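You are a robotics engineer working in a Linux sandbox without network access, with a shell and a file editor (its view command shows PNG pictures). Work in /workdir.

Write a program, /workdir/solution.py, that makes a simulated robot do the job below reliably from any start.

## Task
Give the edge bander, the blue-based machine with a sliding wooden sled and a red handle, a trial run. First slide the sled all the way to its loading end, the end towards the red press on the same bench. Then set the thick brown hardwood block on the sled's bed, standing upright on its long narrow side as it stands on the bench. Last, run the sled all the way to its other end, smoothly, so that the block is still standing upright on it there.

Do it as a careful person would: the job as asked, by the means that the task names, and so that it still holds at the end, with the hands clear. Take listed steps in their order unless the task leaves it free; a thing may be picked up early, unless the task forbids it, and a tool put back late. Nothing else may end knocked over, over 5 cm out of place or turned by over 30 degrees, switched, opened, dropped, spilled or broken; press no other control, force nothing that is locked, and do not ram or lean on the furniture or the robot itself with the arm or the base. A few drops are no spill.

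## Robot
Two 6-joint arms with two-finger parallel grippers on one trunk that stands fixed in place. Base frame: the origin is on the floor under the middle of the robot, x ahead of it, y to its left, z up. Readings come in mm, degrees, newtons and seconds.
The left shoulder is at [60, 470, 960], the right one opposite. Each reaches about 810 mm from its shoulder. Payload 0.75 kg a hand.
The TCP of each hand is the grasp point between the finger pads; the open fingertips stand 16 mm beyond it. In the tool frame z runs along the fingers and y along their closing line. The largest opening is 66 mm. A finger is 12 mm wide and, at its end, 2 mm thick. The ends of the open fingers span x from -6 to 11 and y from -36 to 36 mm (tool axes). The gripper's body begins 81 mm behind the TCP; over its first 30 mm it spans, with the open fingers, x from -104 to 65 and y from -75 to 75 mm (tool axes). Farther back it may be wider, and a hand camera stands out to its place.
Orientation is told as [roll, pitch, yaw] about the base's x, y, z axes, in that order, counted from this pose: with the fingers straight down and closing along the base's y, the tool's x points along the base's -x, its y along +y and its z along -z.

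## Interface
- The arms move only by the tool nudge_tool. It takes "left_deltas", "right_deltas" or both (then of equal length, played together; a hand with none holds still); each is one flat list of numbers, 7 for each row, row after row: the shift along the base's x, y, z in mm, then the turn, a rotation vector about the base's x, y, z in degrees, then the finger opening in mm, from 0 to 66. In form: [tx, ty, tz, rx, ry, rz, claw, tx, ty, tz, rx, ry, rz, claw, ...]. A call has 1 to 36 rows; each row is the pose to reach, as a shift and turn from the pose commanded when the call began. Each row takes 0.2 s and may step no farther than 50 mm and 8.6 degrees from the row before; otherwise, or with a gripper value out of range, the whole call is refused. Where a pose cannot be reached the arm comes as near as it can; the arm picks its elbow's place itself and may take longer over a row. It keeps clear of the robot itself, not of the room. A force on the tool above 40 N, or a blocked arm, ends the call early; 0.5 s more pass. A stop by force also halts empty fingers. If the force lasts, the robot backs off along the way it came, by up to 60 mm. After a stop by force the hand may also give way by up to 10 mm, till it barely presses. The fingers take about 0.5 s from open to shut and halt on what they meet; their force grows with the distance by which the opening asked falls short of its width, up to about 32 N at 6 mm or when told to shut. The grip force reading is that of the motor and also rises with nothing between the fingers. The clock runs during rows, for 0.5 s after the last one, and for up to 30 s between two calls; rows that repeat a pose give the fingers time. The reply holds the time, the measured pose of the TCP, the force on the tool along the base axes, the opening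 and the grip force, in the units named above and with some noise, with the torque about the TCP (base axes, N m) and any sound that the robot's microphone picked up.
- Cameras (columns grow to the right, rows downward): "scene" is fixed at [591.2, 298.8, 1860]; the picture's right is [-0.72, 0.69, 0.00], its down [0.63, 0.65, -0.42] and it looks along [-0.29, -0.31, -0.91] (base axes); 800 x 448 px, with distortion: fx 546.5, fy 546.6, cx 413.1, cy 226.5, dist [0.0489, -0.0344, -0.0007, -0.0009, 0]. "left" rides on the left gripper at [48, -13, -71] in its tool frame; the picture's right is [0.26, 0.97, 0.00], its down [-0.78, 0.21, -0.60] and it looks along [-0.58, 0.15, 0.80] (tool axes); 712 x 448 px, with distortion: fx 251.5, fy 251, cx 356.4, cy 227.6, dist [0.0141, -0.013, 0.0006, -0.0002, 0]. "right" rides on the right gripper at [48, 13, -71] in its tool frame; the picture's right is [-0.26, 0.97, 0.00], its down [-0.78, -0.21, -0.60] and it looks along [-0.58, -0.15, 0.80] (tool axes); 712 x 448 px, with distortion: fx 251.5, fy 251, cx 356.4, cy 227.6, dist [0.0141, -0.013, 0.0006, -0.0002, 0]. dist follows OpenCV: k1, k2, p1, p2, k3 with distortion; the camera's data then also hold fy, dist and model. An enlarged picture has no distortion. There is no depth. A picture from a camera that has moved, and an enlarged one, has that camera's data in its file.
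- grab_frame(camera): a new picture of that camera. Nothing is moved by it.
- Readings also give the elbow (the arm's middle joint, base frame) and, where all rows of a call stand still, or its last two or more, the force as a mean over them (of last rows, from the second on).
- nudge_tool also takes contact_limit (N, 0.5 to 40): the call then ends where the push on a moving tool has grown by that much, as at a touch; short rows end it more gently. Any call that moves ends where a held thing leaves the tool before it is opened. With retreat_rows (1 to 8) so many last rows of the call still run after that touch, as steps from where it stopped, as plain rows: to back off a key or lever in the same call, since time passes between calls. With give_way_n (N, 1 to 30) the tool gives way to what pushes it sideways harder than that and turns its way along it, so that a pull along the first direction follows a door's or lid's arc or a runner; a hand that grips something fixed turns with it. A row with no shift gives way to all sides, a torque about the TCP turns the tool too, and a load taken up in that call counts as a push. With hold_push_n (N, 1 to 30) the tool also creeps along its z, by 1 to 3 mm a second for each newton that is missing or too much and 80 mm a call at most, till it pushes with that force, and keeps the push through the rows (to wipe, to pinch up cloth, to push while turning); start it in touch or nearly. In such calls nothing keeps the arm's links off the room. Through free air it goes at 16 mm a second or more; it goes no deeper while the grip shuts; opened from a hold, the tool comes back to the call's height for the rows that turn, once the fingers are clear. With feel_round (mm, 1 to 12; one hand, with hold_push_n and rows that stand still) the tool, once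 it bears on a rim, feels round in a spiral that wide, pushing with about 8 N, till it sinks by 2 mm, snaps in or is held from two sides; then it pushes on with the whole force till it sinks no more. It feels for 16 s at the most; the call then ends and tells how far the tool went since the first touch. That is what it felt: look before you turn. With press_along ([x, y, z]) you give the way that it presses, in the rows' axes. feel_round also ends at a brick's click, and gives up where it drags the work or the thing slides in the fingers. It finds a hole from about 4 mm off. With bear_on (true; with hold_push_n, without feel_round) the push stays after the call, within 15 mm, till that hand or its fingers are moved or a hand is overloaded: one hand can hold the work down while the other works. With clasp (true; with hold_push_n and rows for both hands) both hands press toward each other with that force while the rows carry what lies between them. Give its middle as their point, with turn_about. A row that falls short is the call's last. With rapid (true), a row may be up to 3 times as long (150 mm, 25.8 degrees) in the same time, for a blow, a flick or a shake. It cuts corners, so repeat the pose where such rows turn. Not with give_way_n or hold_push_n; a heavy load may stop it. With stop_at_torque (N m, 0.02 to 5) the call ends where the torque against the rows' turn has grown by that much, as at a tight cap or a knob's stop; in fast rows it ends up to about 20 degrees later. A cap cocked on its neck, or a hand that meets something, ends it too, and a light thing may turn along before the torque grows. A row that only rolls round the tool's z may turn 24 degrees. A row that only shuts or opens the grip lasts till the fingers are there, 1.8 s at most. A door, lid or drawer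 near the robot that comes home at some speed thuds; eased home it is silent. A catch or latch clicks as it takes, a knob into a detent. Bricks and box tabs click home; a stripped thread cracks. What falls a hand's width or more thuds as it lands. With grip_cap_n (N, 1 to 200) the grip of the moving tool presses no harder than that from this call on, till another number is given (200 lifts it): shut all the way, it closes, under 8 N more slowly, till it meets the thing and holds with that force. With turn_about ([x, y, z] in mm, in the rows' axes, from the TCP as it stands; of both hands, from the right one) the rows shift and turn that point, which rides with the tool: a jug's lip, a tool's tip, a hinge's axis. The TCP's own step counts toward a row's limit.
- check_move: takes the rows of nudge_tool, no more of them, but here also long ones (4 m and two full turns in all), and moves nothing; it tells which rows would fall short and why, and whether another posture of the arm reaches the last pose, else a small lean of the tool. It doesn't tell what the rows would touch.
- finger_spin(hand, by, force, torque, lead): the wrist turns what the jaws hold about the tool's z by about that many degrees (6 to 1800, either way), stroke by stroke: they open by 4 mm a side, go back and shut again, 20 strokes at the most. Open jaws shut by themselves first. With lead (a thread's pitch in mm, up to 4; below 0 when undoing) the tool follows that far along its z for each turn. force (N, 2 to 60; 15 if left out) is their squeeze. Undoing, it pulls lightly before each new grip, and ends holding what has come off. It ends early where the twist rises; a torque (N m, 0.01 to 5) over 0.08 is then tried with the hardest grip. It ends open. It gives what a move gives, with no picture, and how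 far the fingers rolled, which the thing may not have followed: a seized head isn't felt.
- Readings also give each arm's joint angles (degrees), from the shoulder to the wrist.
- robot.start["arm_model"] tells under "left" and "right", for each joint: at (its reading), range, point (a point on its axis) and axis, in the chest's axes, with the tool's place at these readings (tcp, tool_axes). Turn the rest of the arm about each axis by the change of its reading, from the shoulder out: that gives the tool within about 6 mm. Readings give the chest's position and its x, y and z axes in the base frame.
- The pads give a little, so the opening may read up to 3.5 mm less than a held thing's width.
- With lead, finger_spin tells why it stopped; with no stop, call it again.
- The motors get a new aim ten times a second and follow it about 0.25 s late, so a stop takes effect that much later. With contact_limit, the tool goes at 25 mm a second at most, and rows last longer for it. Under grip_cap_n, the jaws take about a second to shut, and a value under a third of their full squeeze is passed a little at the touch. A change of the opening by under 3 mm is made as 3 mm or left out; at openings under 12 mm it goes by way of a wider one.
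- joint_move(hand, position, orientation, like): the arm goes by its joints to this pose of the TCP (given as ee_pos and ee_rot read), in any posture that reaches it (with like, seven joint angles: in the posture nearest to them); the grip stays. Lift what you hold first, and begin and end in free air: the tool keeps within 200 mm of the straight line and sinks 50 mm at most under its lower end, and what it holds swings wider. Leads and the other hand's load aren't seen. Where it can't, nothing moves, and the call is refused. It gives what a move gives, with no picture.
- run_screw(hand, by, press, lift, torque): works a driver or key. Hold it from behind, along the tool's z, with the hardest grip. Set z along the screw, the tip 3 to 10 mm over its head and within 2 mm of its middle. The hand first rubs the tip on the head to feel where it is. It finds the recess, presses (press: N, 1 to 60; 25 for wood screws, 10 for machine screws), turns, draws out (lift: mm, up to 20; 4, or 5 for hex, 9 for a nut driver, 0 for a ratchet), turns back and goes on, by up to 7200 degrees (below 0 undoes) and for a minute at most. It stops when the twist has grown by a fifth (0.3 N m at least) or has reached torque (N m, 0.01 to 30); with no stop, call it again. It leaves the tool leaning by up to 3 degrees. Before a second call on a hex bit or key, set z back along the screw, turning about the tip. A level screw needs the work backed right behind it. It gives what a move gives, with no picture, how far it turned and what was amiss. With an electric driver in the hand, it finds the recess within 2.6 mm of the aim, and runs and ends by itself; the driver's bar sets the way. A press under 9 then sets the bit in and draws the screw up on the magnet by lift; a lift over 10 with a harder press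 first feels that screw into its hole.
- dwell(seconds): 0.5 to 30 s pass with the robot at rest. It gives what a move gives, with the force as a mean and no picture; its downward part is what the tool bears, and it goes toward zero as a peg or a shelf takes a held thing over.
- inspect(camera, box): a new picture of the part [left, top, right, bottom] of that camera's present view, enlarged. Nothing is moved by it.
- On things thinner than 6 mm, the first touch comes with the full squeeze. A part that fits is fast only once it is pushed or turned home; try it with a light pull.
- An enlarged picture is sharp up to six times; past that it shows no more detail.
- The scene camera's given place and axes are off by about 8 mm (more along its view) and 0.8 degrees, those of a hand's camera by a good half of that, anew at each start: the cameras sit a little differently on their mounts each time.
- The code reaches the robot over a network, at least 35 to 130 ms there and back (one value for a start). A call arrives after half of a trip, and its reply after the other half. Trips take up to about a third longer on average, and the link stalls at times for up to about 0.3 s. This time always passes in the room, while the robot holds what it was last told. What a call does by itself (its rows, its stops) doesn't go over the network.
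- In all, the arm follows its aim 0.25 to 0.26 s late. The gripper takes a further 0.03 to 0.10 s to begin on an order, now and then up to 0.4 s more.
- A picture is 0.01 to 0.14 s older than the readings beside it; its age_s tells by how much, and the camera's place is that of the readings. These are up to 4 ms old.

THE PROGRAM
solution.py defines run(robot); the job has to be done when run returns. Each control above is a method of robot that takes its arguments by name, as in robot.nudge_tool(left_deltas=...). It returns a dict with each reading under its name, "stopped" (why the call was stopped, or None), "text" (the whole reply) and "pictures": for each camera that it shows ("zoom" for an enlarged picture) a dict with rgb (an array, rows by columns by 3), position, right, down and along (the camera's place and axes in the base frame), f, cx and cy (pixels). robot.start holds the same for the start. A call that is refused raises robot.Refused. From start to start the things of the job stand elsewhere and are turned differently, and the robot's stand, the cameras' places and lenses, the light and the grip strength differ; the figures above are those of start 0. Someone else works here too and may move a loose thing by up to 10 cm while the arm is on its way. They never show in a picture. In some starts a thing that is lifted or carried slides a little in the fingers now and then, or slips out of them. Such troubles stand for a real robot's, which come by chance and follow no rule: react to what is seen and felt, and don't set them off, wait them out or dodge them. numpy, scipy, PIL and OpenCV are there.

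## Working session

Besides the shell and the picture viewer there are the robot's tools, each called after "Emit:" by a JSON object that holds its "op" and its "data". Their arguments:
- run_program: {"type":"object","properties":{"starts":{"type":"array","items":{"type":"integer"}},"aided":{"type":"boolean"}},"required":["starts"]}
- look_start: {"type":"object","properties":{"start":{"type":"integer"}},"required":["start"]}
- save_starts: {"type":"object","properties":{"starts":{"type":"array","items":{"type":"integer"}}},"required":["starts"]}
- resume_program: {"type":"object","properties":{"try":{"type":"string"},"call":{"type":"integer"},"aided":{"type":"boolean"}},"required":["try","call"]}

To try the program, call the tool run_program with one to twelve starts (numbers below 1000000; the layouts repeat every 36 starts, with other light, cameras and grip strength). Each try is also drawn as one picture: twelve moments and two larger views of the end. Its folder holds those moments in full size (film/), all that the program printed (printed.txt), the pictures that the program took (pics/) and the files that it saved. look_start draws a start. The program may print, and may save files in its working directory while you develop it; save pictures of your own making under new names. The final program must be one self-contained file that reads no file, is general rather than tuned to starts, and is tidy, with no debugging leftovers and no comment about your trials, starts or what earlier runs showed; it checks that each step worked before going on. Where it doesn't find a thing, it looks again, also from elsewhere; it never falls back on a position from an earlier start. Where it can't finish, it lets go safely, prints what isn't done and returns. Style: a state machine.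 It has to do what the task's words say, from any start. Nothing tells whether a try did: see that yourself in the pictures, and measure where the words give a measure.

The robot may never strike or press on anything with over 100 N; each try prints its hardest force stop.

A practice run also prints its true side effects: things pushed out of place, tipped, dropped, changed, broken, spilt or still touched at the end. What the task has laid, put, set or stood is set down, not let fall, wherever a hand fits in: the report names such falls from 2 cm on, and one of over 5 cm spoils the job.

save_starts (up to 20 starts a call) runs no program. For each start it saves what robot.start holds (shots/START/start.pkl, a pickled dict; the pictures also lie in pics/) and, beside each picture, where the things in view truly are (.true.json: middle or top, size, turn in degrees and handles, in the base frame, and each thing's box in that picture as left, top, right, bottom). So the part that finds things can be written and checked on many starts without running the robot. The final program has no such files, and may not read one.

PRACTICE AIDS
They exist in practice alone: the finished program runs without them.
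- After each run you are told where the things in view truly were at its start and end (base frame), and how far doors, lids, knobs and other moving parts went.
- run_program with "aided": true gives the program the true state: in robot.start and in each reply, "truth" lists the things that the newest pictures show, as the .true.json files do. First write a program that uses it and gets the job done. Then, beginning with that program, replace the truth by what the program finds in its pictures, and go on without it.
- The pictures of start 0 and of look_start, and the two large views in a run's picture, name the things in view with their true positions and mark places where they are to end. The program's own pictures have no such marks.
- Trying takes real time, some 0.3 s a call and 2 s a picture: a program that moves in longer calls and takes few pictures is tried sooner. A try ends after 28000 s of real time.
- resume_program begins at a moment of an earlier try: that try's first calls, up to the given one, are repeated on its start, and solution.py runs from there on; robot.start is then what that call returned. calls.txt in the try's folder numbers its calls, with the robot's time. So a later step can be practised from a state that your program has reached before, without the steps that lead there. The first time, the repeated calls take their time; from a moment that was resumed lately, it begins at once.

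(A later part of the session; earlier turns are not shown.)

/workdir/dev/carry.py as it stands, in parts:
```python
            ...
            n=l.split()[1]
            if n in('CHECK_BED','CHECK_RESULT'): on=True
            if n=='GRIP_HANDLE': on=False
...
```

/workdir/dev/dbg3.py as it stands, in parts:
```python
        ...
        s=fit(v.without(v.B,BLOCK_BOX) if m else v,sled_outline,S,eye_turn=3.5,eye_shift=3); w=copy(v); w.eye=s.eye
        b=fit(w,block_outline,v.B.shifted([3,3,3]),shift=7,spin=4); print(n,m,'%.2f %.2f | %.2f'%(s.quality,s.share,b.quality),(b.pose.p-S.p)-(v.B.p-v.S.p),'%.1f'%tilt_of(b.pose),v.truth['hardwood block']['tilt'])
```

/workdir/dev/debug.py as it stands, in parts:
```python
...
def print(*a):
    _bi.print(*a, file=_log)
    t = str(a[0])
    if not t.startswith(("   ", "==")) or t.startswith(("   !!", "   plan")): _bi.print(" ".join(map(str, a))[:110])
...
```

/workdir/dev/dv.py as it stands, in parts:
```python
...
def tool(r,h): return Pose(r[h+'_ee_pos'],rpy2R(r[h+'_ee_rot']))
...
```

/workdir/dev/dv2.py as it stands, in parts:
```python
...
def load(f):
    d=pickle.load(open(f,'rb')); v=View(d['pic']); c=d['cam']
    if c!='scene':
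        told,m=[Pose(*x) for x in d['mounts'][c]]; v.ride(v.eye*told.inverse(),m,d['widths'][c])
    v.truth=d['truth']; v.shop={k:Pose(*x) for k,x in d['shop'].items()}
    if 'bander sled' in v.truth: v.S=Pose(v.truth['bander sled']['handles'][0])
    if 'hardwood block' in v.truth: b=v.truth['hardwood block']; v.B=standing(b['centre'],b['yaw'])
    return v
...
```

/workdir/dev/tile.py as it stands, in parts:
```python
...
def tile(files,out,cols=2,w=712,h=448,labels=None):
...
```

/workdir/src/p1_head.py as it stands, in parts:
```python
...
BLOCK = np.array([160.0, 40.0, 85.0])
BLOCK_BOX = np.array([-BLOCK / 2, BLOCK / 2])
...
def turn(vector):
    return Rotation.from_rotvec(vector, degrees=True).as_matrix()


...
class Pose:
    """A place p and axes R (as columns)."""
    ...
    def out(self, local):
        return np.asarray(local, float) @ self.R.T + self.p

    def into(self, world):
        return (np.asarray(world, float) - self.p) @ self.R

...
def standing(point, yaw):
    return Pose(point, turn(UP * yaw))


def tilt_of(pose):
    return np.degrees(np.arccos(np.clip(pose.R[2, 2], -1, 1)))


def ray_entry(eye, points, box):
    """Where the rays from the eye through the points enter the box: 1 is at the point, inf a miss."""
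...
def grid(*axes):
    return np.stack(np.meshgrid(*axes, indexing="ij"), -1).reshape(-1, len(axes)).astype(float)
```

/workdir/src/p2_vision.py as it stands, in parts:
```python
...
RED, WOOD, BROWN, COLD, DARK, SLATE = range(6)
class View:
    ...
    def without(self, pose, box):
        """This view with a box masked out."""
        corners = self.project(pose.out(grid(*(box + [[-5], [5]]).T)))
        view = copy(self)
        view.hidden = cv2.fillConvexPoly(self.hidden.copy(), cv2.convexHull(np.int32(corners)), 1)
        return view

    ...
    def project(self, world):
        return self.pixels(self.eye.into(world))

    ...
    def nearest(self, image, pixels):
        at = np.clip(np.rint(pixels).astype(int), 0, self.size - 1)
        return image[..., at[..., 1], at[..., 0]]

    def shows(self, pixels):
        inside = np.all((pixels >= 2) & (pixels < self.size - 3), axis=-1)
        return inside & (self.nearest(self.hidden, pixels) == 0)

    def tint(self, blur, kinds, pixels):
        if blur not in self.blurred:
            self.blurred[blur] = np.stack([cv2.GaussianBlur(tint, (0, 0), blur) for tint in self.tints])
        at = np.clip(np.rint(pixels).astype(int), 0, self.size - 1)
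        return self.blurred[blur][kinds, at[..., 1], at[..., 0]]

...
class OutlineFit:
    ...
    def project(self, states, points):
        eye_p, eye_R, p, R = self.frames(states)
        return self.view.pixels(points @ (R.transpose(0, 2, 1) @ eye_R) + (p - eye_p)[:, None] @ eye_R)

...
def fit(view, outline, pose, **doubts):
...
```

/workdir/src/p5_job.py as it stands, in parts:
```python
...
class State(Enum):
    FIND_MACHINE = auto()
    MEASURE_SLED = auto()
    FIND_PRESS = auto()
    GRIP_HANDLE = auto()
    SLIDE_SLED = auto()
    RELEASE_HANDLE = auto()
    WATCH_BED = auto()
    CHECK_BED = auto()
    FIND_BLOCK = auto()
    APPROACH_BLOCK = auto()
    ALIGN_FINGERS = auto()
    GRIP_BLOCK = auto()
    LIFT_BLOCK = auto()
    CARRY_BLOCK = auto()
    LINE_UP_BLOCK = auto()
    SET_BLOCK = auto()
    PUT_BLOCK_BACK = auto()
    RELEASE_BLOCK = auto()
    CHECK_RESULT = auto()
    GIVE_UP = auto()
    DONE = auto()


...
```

```bash
cd /workdir && grep -n -B12 -A1 "uncovered" runs/013_start108/log.txt | grep -E "pic|unc" ; grep -n -B12 -A1 "uncovered" runs/013_start140/log.txt | grep -E "pic|unc"; for s in 108 135 144; do grep -A12 "== CHECK_BED" runs/013_start$s/log.txt | head -12 | cut -c1-200; done; cat dev/tile.py; ls runs/013_start108 runs/013_start108/pics | head -120
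```

```text
75-   pic 13left TRUE block [315.0, 347.0, 892.0] yaw 91.0 tilt 0 sled [392.0, 40.0, 916.0] s=0.0
80-   pic 14left TRUE block [315.0, 347.0, 892.0] yaw 91.0 tilt 0 sled [392.0, 40.0, 916.0] s=0.0
84-   pic 15left TRUE block [314.0, 348.0, 952.0] yaw 91.0 tilt 2 sled [392.0, 40.0, 916.0] s=0.0
85:   uncovered 0.74
139-   pic 21left TRUE block [316.0, 345.0, 892.0] yaw 90.0 tilt 0 sled [392.0, 40.0, 916.0] s=0.0
144-   pic 22left TRUE block [319.0, 345.0, 893.0] yaw 90.0 tilt 1 sled [392.0, 40.0, 916.0] s=0.0
148-   pic 23left TRUE block [317.0, 347.0, 953.0] yaw 91.0 tilt 3 sled [392.0, 40.0, 916.0] s=0.0
149:   uncovered 0.16
152-   pic 24left TRUE block [323.0, 348.0, 1026.0] yaw 91.0 tilt 3 sled [392.0, 40.0, 916.0] s=0.0
153:   uncovered 0.09
65-   pic 12left TRUE block [351.0, 284.0, 892.0] yaw 34.0 tilt 0 sled [342.0, -60.0, 916.0] s=0.0
71-   pic 13left TRUE block [350.0, 286.0, 892.0] yaw 34.0 tilt 0 sled [342.0, -60.0, 916.0] s=0.0
75-   pic 14left TRUE block [349.0, 288.0, 950.0] yaw 35.0 tilt 2 sled [342.0, -60.0, 916.0] s=0.0
76:   uncovered 0.46
129-   pic 19left TRUE block [350.0, 281.0, 892.0] yaw 33.0 tilt 0 sled [342.0, -60.0, 916.0] s=0.0
134-   pic 20left TRUE block [350.0, 282.0, 892.0] yaw 33.0 tilt 0 sled [342.0, -60.0, 916.0] s=0.0
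140-   pic 21left TRUE block [347.0, 285.0, 952.0] yaw 34.0 tilt 5 sled [342.0, -60.0, 916.0] s=0.0
141:   uncovered 0.48
198-   pic 27left TRUE block [353.0, 282.0, 892.0] yaw 33.0 tilt 0 sled [342.0, -60.0, 916.0] s=0.0
204-   pic 28left TRUE block [353.0, 282.0, 893.0] yaw 33.0 tilt 0 sled [342.0, -60.0, 916.0] s=0.0
208-   pic 29left TRUE block [350.0, 285.0, 948.0] yaw 34.0 tilt 3 sled [342.0, -60.0, 916.0] s=0.0
209:   uncovered 0.37
261-   pic 34left TRUE block [354.0, 280.0, 892.0] yaw 31.0 tilt 0 sled [342.0, -60.0, 916.0] s=0.0
266-   pic 35left TRUE block [355.0, 278.0, 893.0] yaw 32.0 tilt 1 sled [342.0, -60.0, 916.0] s=0.0
270-   pic 36left TRUE block [352.0, 282.0, 949.0] yaw 32.0 tilt 3 sled [342.0, -60.0, 916.0] s=0.0
271:   uncovered 0.29
274-   pic 37left TRUE block [354.0, 280.0, 1023.0] yaw 33.0 tilt 3 sled [342.0, -60.0, 916.0] s=0.0
275:   uncovered 0.27
== CHECK_BED t=40.0
   t=43.1 L n=10 p=[ 269.5  432.2 1130.9] lag=[-0.3  2.1  1. ] r=[-0.8  0.7  0.3] F=[-0.7 -1.  -8. ] w=66.0 g=0.0 q=[  9 -26 101   1 105  10]
   pic 07right TRUE block [315.0, 347.0, 892.0] yaw 91.0 tilt 0 sled [392.0, 40.0, 916.0] s=0.0
   fit sled [bed_views] q=0.91 sh=0.73 p=[393.1  32.3 914.5] yaw=0.4 tilt=0.0 d=[0. 0. 0.] eye=[-1.5 -3.4  3. ]
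   fit block [<genexpr>] q=0.58 sh=0.83 p=[446.9  59.7 957.4] yaw=90.9 tilt=0.0 d=[-4.2 -0.9  6.4] eye=[0. 0. 0.]
   fit block [<genexpr>] q=0.58 sh=0.83 p=[446.8  59.7 957.4] yaw=90.9 tilt=0.0 d=[-3.8 -1.2  6.4] eye=[0. 0. 0.]
   fit block [<genexpr>] q=0.71 sh=0.96 p=[447.6 -17.2 957.6] yaw=90.3 tilt=0.0 d=[-4.1  0.3  6.6] eye=[0. 0. 0.]
== APPROACH_BLOCK t=43.1
   plan a=90 lean 36 tgt [-15.  285.  -23.5] gate [ 54.2 -49.8 103.1] g[35.  16.5]
   t=59.1 L n=19 p=[ 446.2   84.1 1036.9] lag=[-0.9  6.3 -1.2] r=[ 0.2  1.4 -0.4] F=[-15.5  10.3  -6.5] w=66.0 g=0.1 q=[ 35  24  69  32  70 -62]
   pic 08left TRUE block [315.0, 347.0, 892.0] yaw 91.0 tilt 0 sled [392.0, 40.0, 916.0] s=0.0
   fit block [see_block] q=0.55 sh=0.77 p=[413.4 -11.4 958.6] yaw=90.8 tilt=0.0 d=[-34.2   5.8   1. ] eye=[ 0.6 -9.7 -0. ]
== CHECK_BED t=39.3
   t=42.8 L n=11 p=[ 271.9  430.6 1133.2] lag=[1.8 0.6 3.2] r=[-0.7  1.   0.1] F=[ 0.9 -2.  -8.3] w=66.0 g=0.1 q=[ 10 -25 100   1 106  10]
   pic 07right TRUE block [484.0, 183.0, 892.0] yaw 177.0 tilt 0 sled [442.0, -60.0, 916.0] s=0.0
   fit sled [bed_views] q=0.93 sh=0.76 p=[439.8 -57.8 917.9] yaw=0.2 tilt=0.0 d=[0. 0. 0.] eye=[-0.4  1.4 -0.4]
   fit block [<genexpr>] q=0.75 sh=1.00 p=[ 492.2 -106.7  965.1] yaw=90.1 tilt=0.0 d=[-5.7  1.  10.7] eye=[0. 0. 0.]
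   fit block [<genexpr>] q=0.75 sh=1.00 p=[ 492.2 -106.7  965.1] yaw=90.1 tilt=0.0 d=[-5.8  0.8 10.7] eye=[0. 0. 0.]
   fit block [<genexpr>] q=0.46 sh=0.67 p=[476.  111.8 955.7] yaw=-175.3 tilt=0.0 d=[ 2.6 15.4  1.3] eye=[0. 0. 0.]
== APPROACH_BLOCK t=42.8
   plan None
== FIND_BLOCK t=42.8
   pic 08scene TRUE block [484.0, 183.0, 892.0] yaw 177.0 tilt 0 sled [442.0, -60.0, 916.0] s=0.0
   fit block [<genexpr>] q=0.94 sh=1.00 p=[480.  188.3 890.3] yaw=-3.4 tilt=0.0 d=[ 0.9  2.1 -4.1] eye=[0. 0. 0.]
== CHECK_BED t=41.6
   t=45.1 L n=10 p=[ 271.   430.  1127.4] lag=[ 1.   0.  -2.6] r=[-0.5  1.2 -0.1] F=[ 1.2 -1.1 -6. ] w=66.0 g=0.0 q=[ 10 -25 102   1 105  10]
   pic 07right TRUE block [315.0, 347.0, 892.0] yaw 91.0 tilt 0 sled [392.0, 40.0, 916.0] s=0.0
   fit sled [bed_views] q=0.92 sh=0.69 p=[394.6  32.1 914.6] yaw=-0.2 tilt=0.0 d=[0. 0. 0.] eye=[-1.4 -3.6  2.5]
   fit block [<genexpr>] q=0.69 sh=0.91 p=[446.4 -17.9 961.9] yaw=89.7 tilt=0.0 d=[-6.1  0.2 10.8] eye=[0. 0. 0.]
   fit block [<genexpr>] q=0.69 sh=0.91 p=[446.4 -17.9 961.9] yaw=89.7 tilt=0.0 d=[-5.8  0.2 10.8] eye=[0. 0. 0.]
   fit block [<genexpr>] q=0.69 sh=0.91 p=[446.4 -17.9 961.9] yaw=89.7 tilt=0.0 d=[-5.9  0.5 10.8] eye=[0. 0. 0.]
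== APPROACH_BLOCK t=45.1
   plan a=90 lean 36 tgt [-15.  285.  -23.5] gate [ 52.1 -49.8 107.3] g[35.  16.5]
   t=60.0 L n=19 p=[ 445.    80.6 1039.8] lag=[-1.9  3.5 -2.6] r=[ 0.5  1.4 -0.2] F=[-15.   11.1  -5.4] w=66.0 g=0.0 q=[ 35  24  67  31  71 -61]
   pic 08left TRUE block [315.0, 347.0, 892.0] yaw 91.0 tilt 0 sled [392.0, 40.0, 916.0] s=0.0
   fit block [see_block] q=0.45 sh=0.82 p=[452.2  -7.5 948.9] yaw=90.8 tilt=0.0 d=[  5.8  10.4 -13. ] eye=[-15.1   0.1   0. ]
import sys,cv2,numpy as np
def tile(files,out,cols=2,w=712,h=448,labels=None):
    ims=[]
    for i,f in enumerate(files):
        im=cv2.imread(f) if isinstance(f,str) else f
        im=cv2.resize(im,(w,h),interpolation=cv2.INTER_AREA)
        lab=labels[i] if labels else (f[-24:] if isinstance(f,str) else '')
        cv2.putText(im,lab,(4,16),0,0.55,(0,255,255),1); ims.append(im)
    while len(ims)%cols: ims.append(np.zeros_like(ims[0]))
    cv2.imwrite(out,np.vstack([np.hstack(ims[i:i+cols]) for i in range(0,len(ims),cols)]))
if __name__=='__main__': tile(sys.argv[3:],sys.argv[1],int(sys.argv[2]))
runs/013_start108:
calls.txt
f01scene_foot.jpg
f01scene_sled.jpg
f02right_sled.jpg
f03left_control.jpg
f04right_sled.jpg
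f05right_sled.jpg
f06scene_sled.jpg
f07right_block.jpg
f07right_sled.jpg
f08left_block.jpg
f09scene_block.jpg
f10left_block.jpg
f11left_block.jpg
f12left_block.jpg
f13left_block.jpg
f16right_block.jpg
f16right_sled.jpg
f17scene_sled.jpg
f18scene_block.jpg
f19left_block.jpg
f20left_block.jpg
f21left_block.jpg
f25right_block.jpg
f25right_sled.jpg
f26right_block.jpg
f26right_sled.jpg
f27right_block.jpg
f27right_sled.jpg
f28right_block.jpg
f28right_sled.jpg
f29right_sled.jpg
f30right_sled.jpg
f31right_block.jpg
f31right_sled.jpg
film
film.png
log.txt
pics
printed.txt
solution.py
v01scene.pkl
v02right.pkl
v03left.pkl
v04right.pkl
v05right.pkl
v06scene.pkl
v07right.pkl
v08left.pkl
v09scene.pkl
v10left.pkl
v11left.pkl
v12left.pkl
v13left.pkl
v14left.pkl
v15left.pkl
v16right.pkl
v17scene.pkl
v18scene.pkl
v19left.pkl
v20left.pkl
v21left.pkl
v22left.pkl
v23left.pkl
v24left.pkl
v25right.pkl
v26right.pkl
v27right.pkl
v28right.pkl
v29right.pkl
v30right.pkl
v31right.pkl

runs/013_start108/pics:
000_left.json
000_left.png
000_right.json
000_right.png
000_scene.json
000_scene.png
001_scene.json
001_scene.png
004_right.json
004_right.png
006_left.json
006_left.png
010_right.json
010_right.png
025_right.json
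025_right.png
027_scene.json
027_scene.png
029_right.json
029_right.png
033_left.json
033_left.png
034_scene.json
034_scene.png
037_left.json
037_left.png
041_left.json
041_left.png
044_left.json
044_left.png
046_left.json
046_left.png
050_left.json
050_left.png
052_scene.json
052_scene.png
053_left.json
053_left.png
055_scene.json
055_scene.png
081_scene.json
081_scene.png
083_right.json
083_right.png
084_scene.json
```

```bash
cd /workdir && cat > dev/show.py <<'E'
import sys,pickle,cv2,numpy as np
sys.path.insert(0,'dev')
from tile import tile
ims=[];L=[]
for f in sys.argv[2:]:
    if f.endswith('.pkl'): ims.append(np.ascontiguousarray(np.asarray(pickle.load(open(f,'rb'))['pic']['rgb'])[:,:,2::-1]))
    else: ims.append(cv2.imread(f))
    L.append(f[5:])
c=int(sys.argv[1]); w=712 if c<=2 else 1500//c
tile(ims,'dev/t.png',c,w,w*448//712,labels=L)
E
R=runs/013_start; python3 dev/show.py 2 ${R}108/v14left.pkl ${R}108/v15left.pkl ${R}140/v13left.pkl ${R}140/v14left.pkl ${R}108/f07right_block.jpg ${R}135/f07right_block.jpg
```

```text
(no output)
```

View /workdir/dev/t.png

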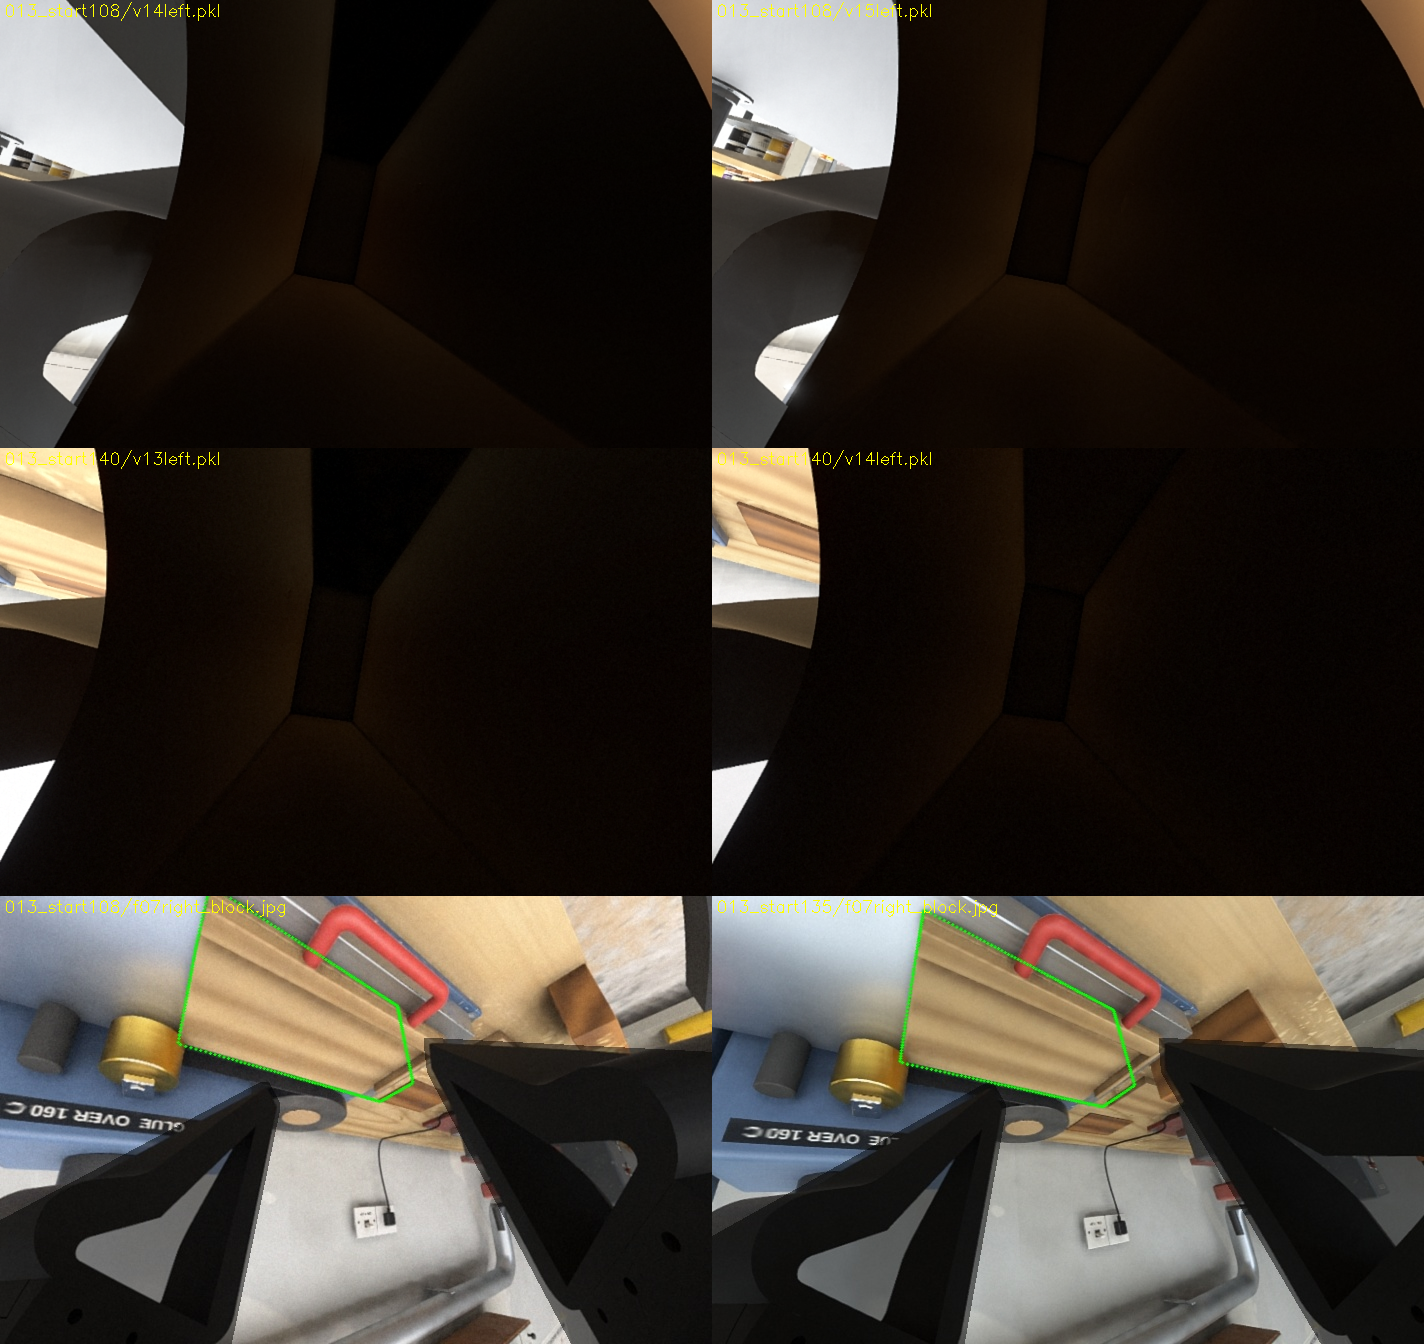

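```bash
cd /workdir && cat dev/t_low2.py; ls runs/012_start140; grep -E "pic|held" runs/012_start140/log.txt | head -20
```

```text
from t_low import *
R=pickle.load(open('refs.pkl','rb')); rng=np.random.default_rng(int(sys.argv[1])); part=int(sys.argv[2])
tot=Counter()
for k,(st,p,Rm,q) in list(R.items())[part::2]:
    v=load(k); B=standing([*v.B.p[:2],892.5],azimuth(v.B.R[:,0]))
    rel=Pose(p,Rm).inverse()*B      # block in camera
    if (v.eye*rel).R[:,0]@v.tool.R[:,0]<0: rel=rel*standing([0,0,0],180); B=B*standing([0,0,0],180)
    o=''
    for i in range(6):
        ex=standing(B.p+rng.normal(0,[7,7,3]),azimuth(B.R[:,0])+rng.normal(0,2.5))
        f=fit(v,block_outline,ex,eye_turn=(3,3,0),shift=(10,10,5),spin=(0,0,4))
        if f.pose is None: o+=' none'; continue
        e=(rel.inverse()*(f.eye.inverse()*f.pose)); d=e.out([15,0,18])-[15,0,18]
        ok=abs(d[1])<4 and abs(d[0])<12 and abs(d[2])<7
        acc=merit(f)>.68
        tot[ok,acc]+=1
        o+=f' {"" if ok else "BAD"}{merit(f):.2f}'+('' if ok else str(np.rint(d)))
    print(k[12:],st[:4],o,flush=True)
print(tot)
calls.txt
film
film.png
pics
printed.txt
solution.pygrep: runs/012_start140/log.txt: No such file or directory
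```

```bash
cd /workdir && cat dev/t_low.py; ls runs/012_start140/pics; cat runs/012_start140/printed.txt | head -40
```

```text
# robustness of the block fit in the left camera's looks
from dv2 import *
import re
def looks(pat):
    for d in sorted(glob.glob(f'../runs/{pat}')):
        st=None
        for l in open(d+'/log.txt'):
            if l.startswith('=='): st=l.split()[1]
            m=re.match(r'   pic (\d+left)',l)
            if m and st in('APPROACH_BLOCK','ALIGN_FINGERS'): yield d,m[1],st
def refs():
    out={}
    if os.path.exists('refs.pkl'): out=pickle.load(open('refs.pkl','rb'))
    for d,n,st in looks('01*'):
        k=f'{d}/v{n}.pkl'
        if k in out or ('135' in d and int(n[:2])>19): continue
        v=load(k); B=standing([*v.B.p[:2],892.5],azimuth(v.B.R[:,0]))
        P=OutlineFit(v,block_outline,B,eye_shift=7,eye_turn=(2.5,2.5,3.5))
        fs=[P.solve(s) for s in range(8)]
        fs=[f for f in fs if f.pose and np.linalg.norm(turn_vector(f.eye.R@v.eye.R.T))<10]
        if not fs: print(k,'none'); continue
        f=max(fs,key=lambda f:f.quality)
        tool=f.eye*(v.tool.inverse()*v.eye).inverse()
        out[k]=(st,f.eye.p,f.eye.R,f.quality)
        print(k[8:],st[:4],f'q{f.quality:.2f} sh{f.share:.2f} lean {180-tilt_of(v.tool):.0f} tcp err',tool.p-v.tool.p,'turn',turn_vector(f.eye.R@v.eye.R.T),flush=True)
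    pickle.dump(out,open('refs.pkl','wb')); return out
if __name__=='__main__': refs()
043_left.json
043_left.png
044_scene.json
044_scene.png
046_left.json
046_left.png
047_scene.json
047_scene.png
049_left.json
049_left.png
050_scene.json
050_scene.png
052_left.json
052_left.png
053_scene.json
053_scene.png
055_left.json
055_left.png
056_scene.json
056_scene.png
058_left.json
058_left.png
059_scene.json
059_scene.png
061_left.json
061_left.png
062_scene.json
062_scene.png
064_left.json
064_left.png
065_scene.json
065_scene.png
067_left.json
067_left.png
068_scene.json
068_scene.png
070_left.json
070_left.png
071_scene.json
071_scene.png
073_left.json
073_left.png
074_scene.json
074_scene.png
076_left.json
076_left.png
077_scene.json
077_scene.png
079_left.json
079_left.png
080_scene.json
080_scene.png
0 63.6 [330.4, 272.8, 893.5] 39.6 32.4 [-4.6, 6.1, 4.6] None ([351.0, 284.0, 893.0], 0)
up 64.8 [329.2, 275.4, 894.1] 39.7 33.1 [-0.5, 0.6, -10.3] None ([349.0, 287.0, 893.0], 2)
up 65.9 [326.7, 278.6, 902.3] 39.6 32.3 [0.8, 1.4, -14.3] None ([347.0, 290.0, 901.0], 3)
up 67.1 [327.0, 277.0, 914.0] 39.6 32.9 [1.2, 1.5, -13.9] None ([347.0, 289.0, 913.0], 3)
up 68.2 [328.1, 275.9, 927.9] 41.5 0.1 [-0.8, -0.3, -10.1] None ([348.0, 288.0, 893.0], 0)
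up 69.3 [328.0, 276.3, 937.9] 40.1 32.8 [0.6, 1.2, -13.1] None ([347.0, 289.0, 902.0], 0)
up 70.5 [328.6, 276.1, 950.3] 40.1 32.5 [1.0, 0.2, -13.8] None ([348.0, 288.0, 915.0], 1)
up 71.6 [328.4, 275.8, 961.6] 40.1 33.0 [0.2, 0.5, -13.3] None ([347.0, 288.0, 926.0], 1)
up 72.8 [328.5, 275.3, 974.5] 40.1 33.0 [1.0, 1.2, -12.8] None ([347.0, 288.0, 938.0], 1)
up 73.9 [328.7, 274.6, 986.0] 40.1 32.7 [2.0, -0.1, -12.4] None ([347.0, 287.0, 950.0], 1)
dw 76.9 [328.8, 274.1, 987.5] 40.1 33.3 [1.9, -1.8, -11.2] None ([347.0, 287.0, 951.0], 0)
dw 79.7 [328.9, 273.7, 988.4] 40.1 33.3 [4.3, -2.4, -10.0] None ([347.0, 286.0, 952.0], 0)
dw 82.4 [328.8, 273.3, 988.8] 40.1 33.7 [4.4, -3.6, -9.3] None ([347.0, 286.0, 953.0], 0)
```

```bash
cd /workdir && cat dev/dv2.py; cat > dev/t_unc.py <<'E'
from dv2 import *
import re,json
def unc(before, after, block):
    pixels = grid(*(np.arange(8, side - 8, 8) for side in before.size))
    rays = before.eye.out(np.c_[(pixels - before.centre) / before.focal, np.ones(len(pixels))])
    covered = np.isfinite(ray_entry(block.into(before.eye.p), block.into(rays), BLOCK_BOX)) & before.shows(pixels)
    a,b=(v.nearest(cv2.GaussianBlur(v.rgb[...,1],(0,0),4),pixels[covered]).astype(float) for v in (before,after))
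    return covered.mean(), np.median(a),[((np.abs(b-a)>t).mean()) for t in (15,25,40)]
for d in sorted(glob.glob('../runs/'+sys.argv[1])):
    st=None
    for l in open(d+'/log.txt'):
        if l.startswith('=='): st=l.split()[1]
        m=re.match(r'   pic (\d+left)',l)
        if m and st=='GRIP_BLOCK': v0=load(f'{d}/v{m[1]}.pkl')
        if m and st=='LIFT_BLOCK':
            v=load(f'{d}/v{m[1]}.pkl'); c,g,u=unc(v0,v,v0.B)
            print(d[8:],m[1],'lean %.0f'%(180-tilt_of(v.tool)),'cov %.2f grey %.0f'%(c,g),np.round(u,2).tolist(),'dz %.0f'%((v.B.p-v.tool.p)[2]-(v0.B.p-v0.tool.p)[2]))
E
cd dev && python3 t_unc.py '013*'; python3 - <<'E'
import cv2,numpy as np
P='../runs/012_start140/pics/%03d_left.png'
a=cv2.GaussianBlur(cv2.imread(P%43)[...,1],(0,0),4).astype(float)
cov=a<40
for n in range(46,80,3):
    b=cv2.GaussianBlur(cv2.imread(P%n)[...,1],(0,0),4).astype(float)
    print(n,[round(float((np.abs(b-a)[cov]>t).mean()),2) for t in (15,25,40)])
E
```

```text
import sys,pickle,json,time,glob,os
sys.path.insert(0,'/workdir/dev')
exec(''.join(open(f).read() for f in sorted(glob.glob('/workdir/src/p*.py'))))
from tile import tile
from base import rpy2R
np.set_printoptions(precision=1,suppress=True,linewidth=200)
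def tr(s):
    th={}
    for c in ['scene','left','right']:
        for t in json.load(open(f'/workdir/shots/{s}/pics/000_{c}.true.json'))['things']: th.setdefault(t['name'],t)
    return th
def start(s): return pickle.load(open(f'/workdir/shots/{s}/start.pkl','rb'))
def hand0(r,h):
    v=View(r['pictures'][h]); T=Pose(r[h+'_ee_pos'],rpy2R(r[h+'_ee_rot']))
    m=T.inverse()*fit(v,finger_outline,T,eye_shift=5,eye_turn=.5).eye; v.ride(T,m,66); return v
def drawbox(im,v,eye,pose,box,col=(255,255,0),k=1):
    box=np.array(box,float)
    for ax in range(3):
        i,j=(ax+1)%3,(ax+2)%3
        for si in(0,1):
            for sj in(0,1):
                P=np.zeros((12,3));P[:,ax]=np.linspace(box[0,ax],box[1,ax],12);P[:,i]=box[si,i];P[:,j]=box[sj,j]
                L=eye.into(pose.out(P)); L=L[L[:,2]>10]
                if len(L)>1: cv2.polylines(im,[np.int32((v.pixels(L)*k+(k-1)/2)*16)],False,col,1,cv2.LINE_AA,4)
def load(f):
    d=pickle.load(open(f,'rb')); v=View(d['pic']); c=d['cam']
    if c!='scene':
        told,m=[Pose(*x) for x in d['mounts'][c]]; v.ride(v.eye*told.inverse(),m,d['widths'][c])
    v.truth=d['truth']; v.shop={k:Pose(*x) for k,x in d['shop'].items()}
    if 'bander sled' in v.truth: v.S=Pose(v.truth['bander sled']['handles'][0])
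    if 'hardwood block' in v.truth: b=v.truth['hardwood block']; v.B=standing(b['centre'],b['yaw'])
    return v
def dots(im,v,eye,pose,outline,k=1,col=(0,255,0)):
    for u in v.pixels(eye.into(pose.out(outline(pose.into(eye.p))[0][:,0]))): cv2.circle(im,(int((u[0]*k+(k-1)/2)*4),int((u[1]*k+(k-1)/2)*4)),5,col,-1,cv2.LINE_AA,2)
def big(v,k): return cv2.resize(v.rgb[:,:,::-1],None,fx=k,fy=k,interpolation=cv2.INTER_CUBIC).copy()
013_start108 15left lean 47 cov 0.60 grey 7 [0.09, 0.08, 0.07] dz -1
013_start108 23left lean 47 cov 0.54 grey 7 [0.08, 0.07, 0.07] dz -2
013_start108 24left lean 47 cov 0.54 grey 7 [0.09, 0.09, 0.08] dz -3
013_start11 19left lean 2 cov 0.31 grey 100 [0.05, 0.02, 0.01] dz -0
013_start11 27left lean 57 cov 0.48 grey 5 [0.07, 0.0, 0.0] dz 0
013_start11 28left lean 57 cov 0.48 grey 5 [0.22, 0.12, 0.0] dz 0
013_start135 18left lean 4 cov 0.26 grey 90 [0.04, 0.01, 0.0] dz -1
013_start135 26left lean 61 cov 0.39 grey 32 [0.08, 0.07, 0.05] dz -1
013_start135 27left lean 61 cov 0.39 grey 32 [0.08, 0.06, 0.05] dz -3
013_start140 14left lean 48 cov 0.58 grey 6 [0.04, 0.03, 0.02] dz -0
013_start140 21left lean 47 cov 0.55 grey 7 [0.05, 0.04, 0.04] dz -5
013_start140 29left lean 48 cov 0.59 grey 7 [0.05, 0.04, 0.04] dz -2
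013_start140 36left lean 48 cov 0.45 grey 4 [0.0, 0.0, 0.0] dz -1
013_start140 37left lean 48 cov 0.45 grey 4 [0.0, 0.0, 0.0] dz -2
013_start144 15left lean 47 cov 0.22 grey 66 [0.1, 0.01, 0.01] dz -2
013_start144 16left lean 47 cov 0.22 grey 66 [0.03, 0.02, 0.02] dz -3
013_start19 13left lean 38 cov 0.16 grey 48 [0.07, 0.05, 0.03] dz 2
013_start19 22left lean 61 cov 0.38 grey 26 [0.25, 0.09, 0.07] dz -1
013_start19 23left lean 61 cov 0.38 grey 26 [0.09, 0.08, 0.07] dz 0
46 [0.0, 0.0, 0.0]
49 [0.01, 0.0, 0.0]
52 [0.01, 0.0, 0.0]
55 [0.82, 0.74, 0.63]
58 [0.89, 0.81, 0.69]
61 [0.92, 0.84, 0.74]
64 [0.89, 0.8, 0.69]
67 [0.91, 0.82, 0.73]
70 [0.93, 0.83, 0.73]
73 [0.88, 0.79, 0.67]
76 [0.89, 0.8, 0.7]
79 [0.91, 0.81, 0.72]
```

```bash
cd /workdir/dev && export OMP_NUM_THREADS=1 && cat > t_col.py <<'E'
from dv2 import *
import re
rows=[]
for d in sorted(glob.glob('../runs/01[013]*')):
    st=None;pic=None;seen=set()
    for l in open(d+'/log.txt'):
        if l.startswith('=='): st=l.split()[1]
        m=re.match(r'   pic (\d+\w+)',l)
        if m: pic=m[1]
        m=re.match(r'   fit block \[(\S+)\] q=(\S+) sh=(\S+) p=\[(.*?)\] yaw=(\S+)',l)
        if m and float(m[2])*min(1,float(m[3])/.6)>.55:
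            p=np.array(m[4].replace('-',' -').split(),float); key=(pic,tuple(np.rint(p/30)))
            if key in seen: continue
            seen.add(key)
            v=load(f'{d}/v{pic}.pkl')
            if not hasattr(v,'B'): continue
            B=standing(p,float(m[5])); true=np.linalg.norm(p-v.B.p)<30
            e=re.search(r'eye=\[(.*?)\]',l); sw=turn(np.array(e[1].replace('-',' -').split(),float))
            if st in('CHECK_BED','LINE_UP_BLOCK','SET_BLOCK','CHECK_RESULT','CHECK_BLOCK') and 'right' in pic:
                s=fit(v.without(v.B,BLOCK_BOX),sled_outline,v.shop['sled'],eye_turn=3.5,eye_shift=3)
                if s.pose is None: continue
                v.eye=s.eye
            else:
                piv=(v.tool or v.eye).p; v.eye=Pose(piv+sw@(v.eye.p-piv),sw@v.eye.R)
            px=v.project(B.out(grid(*[np.linspace(-.7,.7,5)]*3)*BLOCK/2)); px=px[v.shows(px)]
            if len(px)<10: continue
            inner=np.median(v.tint(2,BROWN,px))
            wood=(v.tints[WOOD]>0.95)&(v.redness<0.11)&(v.hidden==0)&(v.rgb[...,1]>100)
            ref=np.median(v.tints[BROWN][wood])
            rows.append((d[8:],pic,st[:9],true,float(m[2]),inner,ref))
pickle.dump(rows,open('col.pkl','wb'))
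for cam in('scene','left','right'):
  for t in(True,False):
    a=np.array([r[5:] for r in rows if cam in r[1] and r[3]==t])
    if len(a): print(cam,t,len(a),'inner',np.percentile(a[:,0],[0,5,50,95,100]).round(2).tolist(),'ref',np.percentile(a[:,1],[0,50,100]).round(2).tolist(),'diff',np.percentile(a[:,0]-a[:,1],[0,5,50,95,100]).round(2).tolist())
for r in rows:
    if (r[3] and r[5]-r[6]<.8) or (not r[3] and r[5]-r[6]>.3): print(r[:5],'%.2f %.2f'%r[5:])
E
python3 t_col.py
```

```text
scene True 42 inner [2.13, 2.13, 2.76, 3.32, 3.35] ref [1.26, 1.71, 2.28] diff [0.36, 0.43, 0.79, 1.44, 1.73]
scene False 5 inner [1.63, 1.63, 2.39, 3.29, 3.52] ref [1.69, 1.7, 2.24] diff [-0.07, -0.07, 0.69, 1.16, 1.28]
left True 145 inner [1.53, 2.05, 2.62, 3.17, 3.57] ref [1.51, 1.82, 2.12] diff [-0.08, 0.34, 0.82, 1.29, 1.84]
left False 12 inner [1.04, 1.24, 2.62, 3.18, 3.62] ref [1.51, 1.88, 1.92] diff [-0.53, -0.36, 0.73, 1.66, 2.11]
right True 131 inner [2.87, 3.07, 3.42, 3.69, 4.29] ref [1.35, 1.71, 2.45] diff [1.4, 1.56, 1.7, 1.84, 1.89]
right False 14 inner [1.6, 1.66, 1.85, 1.92, 1.98] ref [1.51, 1.71, 1.82] diff [0.09, 0.09, 0.13, 0.19, 0.21]
('010_start108', '07scene', 'FIND_BLOC', np.True_, 0.65) 2.13 1.70
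('010_start108', '09left', 'APPROACH_', np.True_, 0.99) 2.21 1.67
('010_start108', '10left', 'ALIGN_FIN', np.True_, 0.98) 2.31 1.76
('010_start108', '11left', 'ALIGN_FIN', np.True_, 0.97) 2.32 1.74
('010_start123', '08left', 'APPROACH_', np.True_, 0.9) 2.75 1.97
('010_start124', '08left', 'APPROACH_', np.True_, 0.95) 2.31 1.91
('010_start124', '09left', 'ALIGN_FIN', np.True_, 0.8) 2.03 1.98
('010_start124', '10left', 'ALIGN_FIN', np.True_, 0.82) 2.03 1.98
('010_start125', '07scene', 'FIND_BLOC', np.True_, 0.56) 2.70 2.28
('010_start125', '09left', 'APPROACH_', np.True_, 0.93) 2.18 1.56
('010_start125', '10left', 'ALIGN_FIN', np.True_, 0.85) 2.25 1.53
('010_start125', '11scene', 'FIND_BLOC', np.True_, 0.61) 2.99 2.28
('010_start126', '07scene', 'FIND_BLOC', np.True_, 0.75) 2.42 1.88
('010_start126', '08left', 'APPROACH_', np.True_, 0.68) 2.84 2.12
('010_start128', '07scene', 'FIND_BLOC', np.True_, 0.84) 2.46 1.91
('010_start128', '08left', 'APPROACH_', np.True_, 1.0) 2.66 1.87
('010_start129', '09left', 'APPROACH_', np.True_, 0.7) 2.73 1.94
('010_start129', '10left', 'APPROACH_', np.True_, 1.0) 2.70 1.95
('010_start129', '11left', 'APPROACH_', np.True_, 0.65) 2.74 1.96
('010_start129', '13left', 'ALIGN_FIN', np.True_, 0.79) 2.51 1.91
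('010_start130', '07scene', 'FIND_BLOC', np.True_, 0.76) 2.58 1.84
('010_start130', '08left', 'APPROACH_', np.True_, 0.96) 2.53 1.79
('010_start135', '10left', 'ALIGN_FIN', np.False_, 0.8) 2.65 1.92
('010_start135', '14left', 'ALIGN_FIN', np.False_, 0.81) 2.60 1.91
('010_start135', '18left', 'ALIGN_FIN', np.True_, 0.57) 2.54 1.92
('010_start135', '33left', 'ALIGN_FIN', np.False_, 0.62) 2.23 1.88
('010_start135', '38left', 'ALIGN_FIN', np.False_, 0.64) 2.29 1.90
('010_start135', '39left', 'ALIGN_FIN', np.False_, 0.63) 2.79 1.88
('011_start108', '07scene', 'FIND_BLOC', np.True_, 0.62) 2.13 1.70
('011_start108', '09left', 'APPROACH_', np.True_, 0.98) 2.18 1.65
('011_start108', '10left', 'ALIGN_FIN', np.True_, 0.99) 2.32 1.75
('011_start108', '11left', 'ALIGN_FIN', np.True_, 0.93) 2.31 1.75
('011_start108', '29left', 'FIND_BLOC', np.False_, 0.85) 2.82 1.52
('011_start11', '07scene', 'FIND_BLOC', np.True_, 0.93) 2.85 2.15
('011_start11', '08left', 'APPROACH_', np.True_, 0.98) 2.67 1.89
('011_start11', '10scene', 'FIND_BLOC', np.True_, 0.78) 2.90 2.14
('011_start11', '11left', 'APPROACH_', np.True_, 0.93) 2.48 1.82
('011_start11', '12left', 'ALIGN_FIN', np.True_, 1.0) 2.42 1.83
('011_start125', '07scene', 'FIND_BLOC', np.True_, 0.64) 2.64 2.28
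('011_start125', '09left', 'APPROACH_', np.True_, 0.84) 2.18 1.56
('011_start125', '10left', 'ALIGN_FIN', np.True_, 0.97) 2.25 1.55
('011_start129', '09left', 'APPROACH_', np.True_, 1.0) 2.62 1.95
('011_start129', '10left', 'ALIGN_FIN', np.True_, 0.95) 2.52 1.90
('011_start132', '07scene', 'FIND_BLOC', np.False_, 0.57) 3.52 2.24
('011_start135', '07scene', 'FIND_BLOC', np.False_, 0.77) 2.40 1.71
('011_start135', '09left', 'ALIGN_FIN', np.True_, 0.89) 2.66 1.88
('011_start135', '15scene', 'FIND_BLOC', np.False_, 0.8) 2.39 1.69
('011_start140', '07scene', 'FIND_BLOC', np.True_, 0.91) 2.16 1.53
('011_start140', '08left', 'APPROACH_', np.True_, 0.99) 2.36 1.62
('011_start140', '09left', 'ALIGN_FIN', np.True_, 1.0) 2.37 1.62
('011_start141', '07scene', 'FIND_BLOC', np.True_, 0.9) 2.47 1.78
('011_start142', '08left', 'APPROACH_', np.True_, 0.78) 2.02 1.65
('011_start142', '09left', 'ALIGN_FIN', np.True_, 0.83) 1.59 1.61
('011_start142', '10left', 'ALIGN_FIN', np.True_, 0.78) 1.53 1.61
('011_start143', '09left', 'APPROACH_', np.True_, 0.95) 2.40 1.87
('011_start143', '10left', 'ALIGN_FIN', np.True_, 0.91) 2.23 2.00
('011_start143', '11left', 'ALIGN_FIN', np.True_, 0.86) 2.20 2.02
('011_start144', '07scene', 'FIND_BLOC', np.True_, 0.75) 2.61 1.99
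('011_start144', '08left', 'APPROACH_', np.True_, 0.94) 1.84 1.57
('011_start144', '09left', 'ALIGN_FIN', np.True_, 0.93) 2.21 1.66
('011_start144', '10left', 'ALIGN_FIN', np.True_, 0.98) 2.30 1.66
('011_start144', '14left', 'FIND_BLOC', np.False_, 0.56) 3.62 1.51
('011_start144', '15left', 'FIND_BLOC', np.False_, 0.57) 2.52 1.64
('013_start108', '11left', 'APPROACH_', np.True_, 0.97) 2.18 1.64
('013_start108', '12left', 'ALIGN_FIN', np.True_, 0.95) 2.25 1.73
('013_start108', '13left', 'ALIGN_FIN', np.True_, 0.98) 2.24 1.73
('013_start108', '18scene', 'FIND_BLOC', np.True_, 0.68) 2.25 1.70
('013_start108', '19left', 'APPROACH_', np.True_, 0.89) 2.12 1.64
('013_start108', '20left', 'ALIGN_FIN', np.True_, 0.97) 2.30 1.75
('013_start108', '21left', 'ALIGN_FIN', np.True_, 0.93) 2.28 1.74
('013_start11', '09scene', 'FIND_BLOC', np.True_, 0.93) 2.82 2.14
('013_start11', '10left', 'APPROACH_', np.True_, 0.97) 2.68 1.89
('013_start11', '15scene', 'FIND_BLOC', np.True_, 1.0) 2.82 2.14
('013_start11', '16left', 'APPROACH_', np.True_, 0.99) 2.67 1.88
('013_start11', '23left', 'APPROACH_', np.True_, 0.86) 2.53 1.82
('013_start11', '24left', 'ALIGN_FIN', np.True_, 1.0) 2.31 1.84
('013_start11', '25left', 'ALIGN_FIN', np.True_, 1.0) 2.55 1.82
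('013_start135', '10left', 'ALIGN_FIN', np.False_, 0.67) 2.64 1.90
('013_start135', '13left', 'ALIGN_FIN', np.False_, 0.7) 2.75 1.88
('013_start135', '21scene', 'FIND_BLOC', np.True_, 0.73) 2.38 1.71
('013_start135', '22left', 'APPROACH_', np.True_, 0.94) 2.46 1.83
('013_start135', '23left', 'ALIGN_FIN', np.True_, 0.99) 2.41 1.80
('013_start135', '24left', 'ALIGN_FIN', np.True_, 1.0) 2.57 1.80
('013_start140', '09scene', 'FIND_BLOC', np.True_, 0.94) 2.15 1.53
('013_start140', '10left', 'APPROACH_', np.True_, 0.98) 2.36 1.61
('013_start140', '11left', 'ALIGN_FIN', np.True_, 1.0) 2.35 1.60
('013_start140', '17scene', 'FIND_BLOC', np.True_, 0.94) 2.14 1.53
('013_start140', '18left', 'APPROACH_', np.True_, 0.99) 2.35 1.61
('013_start140', '19left', 'ALIGN_FIN', np.True_, 0.83) 2.36 1.61
('013_start140', '24scene', 'FIND_BLOC', np.True_, 0.93) 2.13 1.53
('013_start140', '25left', 'APPROACH_', np.True_, 0.99) 2.36 1.62
('013_start140', '26left', 'ALIGN_FIN', np.True_, 1.0) 2.39 1.59
('013_start140', '32scene', 'FIND_BLOC', np.True_, 0.92) 2.15 1.53
('013_start140', '33left', 'APPROACH_', np.True_, 0.99) 2.34 1.61
('013_start140', '34left', 'ALIGN_FIN', np.True_, 1.0) 2.39 1.60
('013_start144', '10left', 'FIND_BLOC', np.True_, 0.97) 1.90 1.56
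('013_start144', '11left', 'APPROACH_', np.True_, 0.99) 1.97 1.58
('013_start144', '12left', 'ALIGN_FIN', np.True_, 1.0) 2.25 1.65
('013_start144', '13left', 'ALIGN_FIN', np.True_, 0.99) 2.25 1.66
('013_start19', '10left', 'APPROACH_', np.True_, 0.98) 2.50 1.76
('013_start19', '18left', 'APPROACH_', np.True_, 1.0) 2.43 1.88
('013_start19', '19left', 'ALIGN_FIN', np.True_, 0.99) 2.29 1.95
('013_start19', '20left', 'ALIGN_FIN', np.True_, 1.0) 2.34 1.94
```

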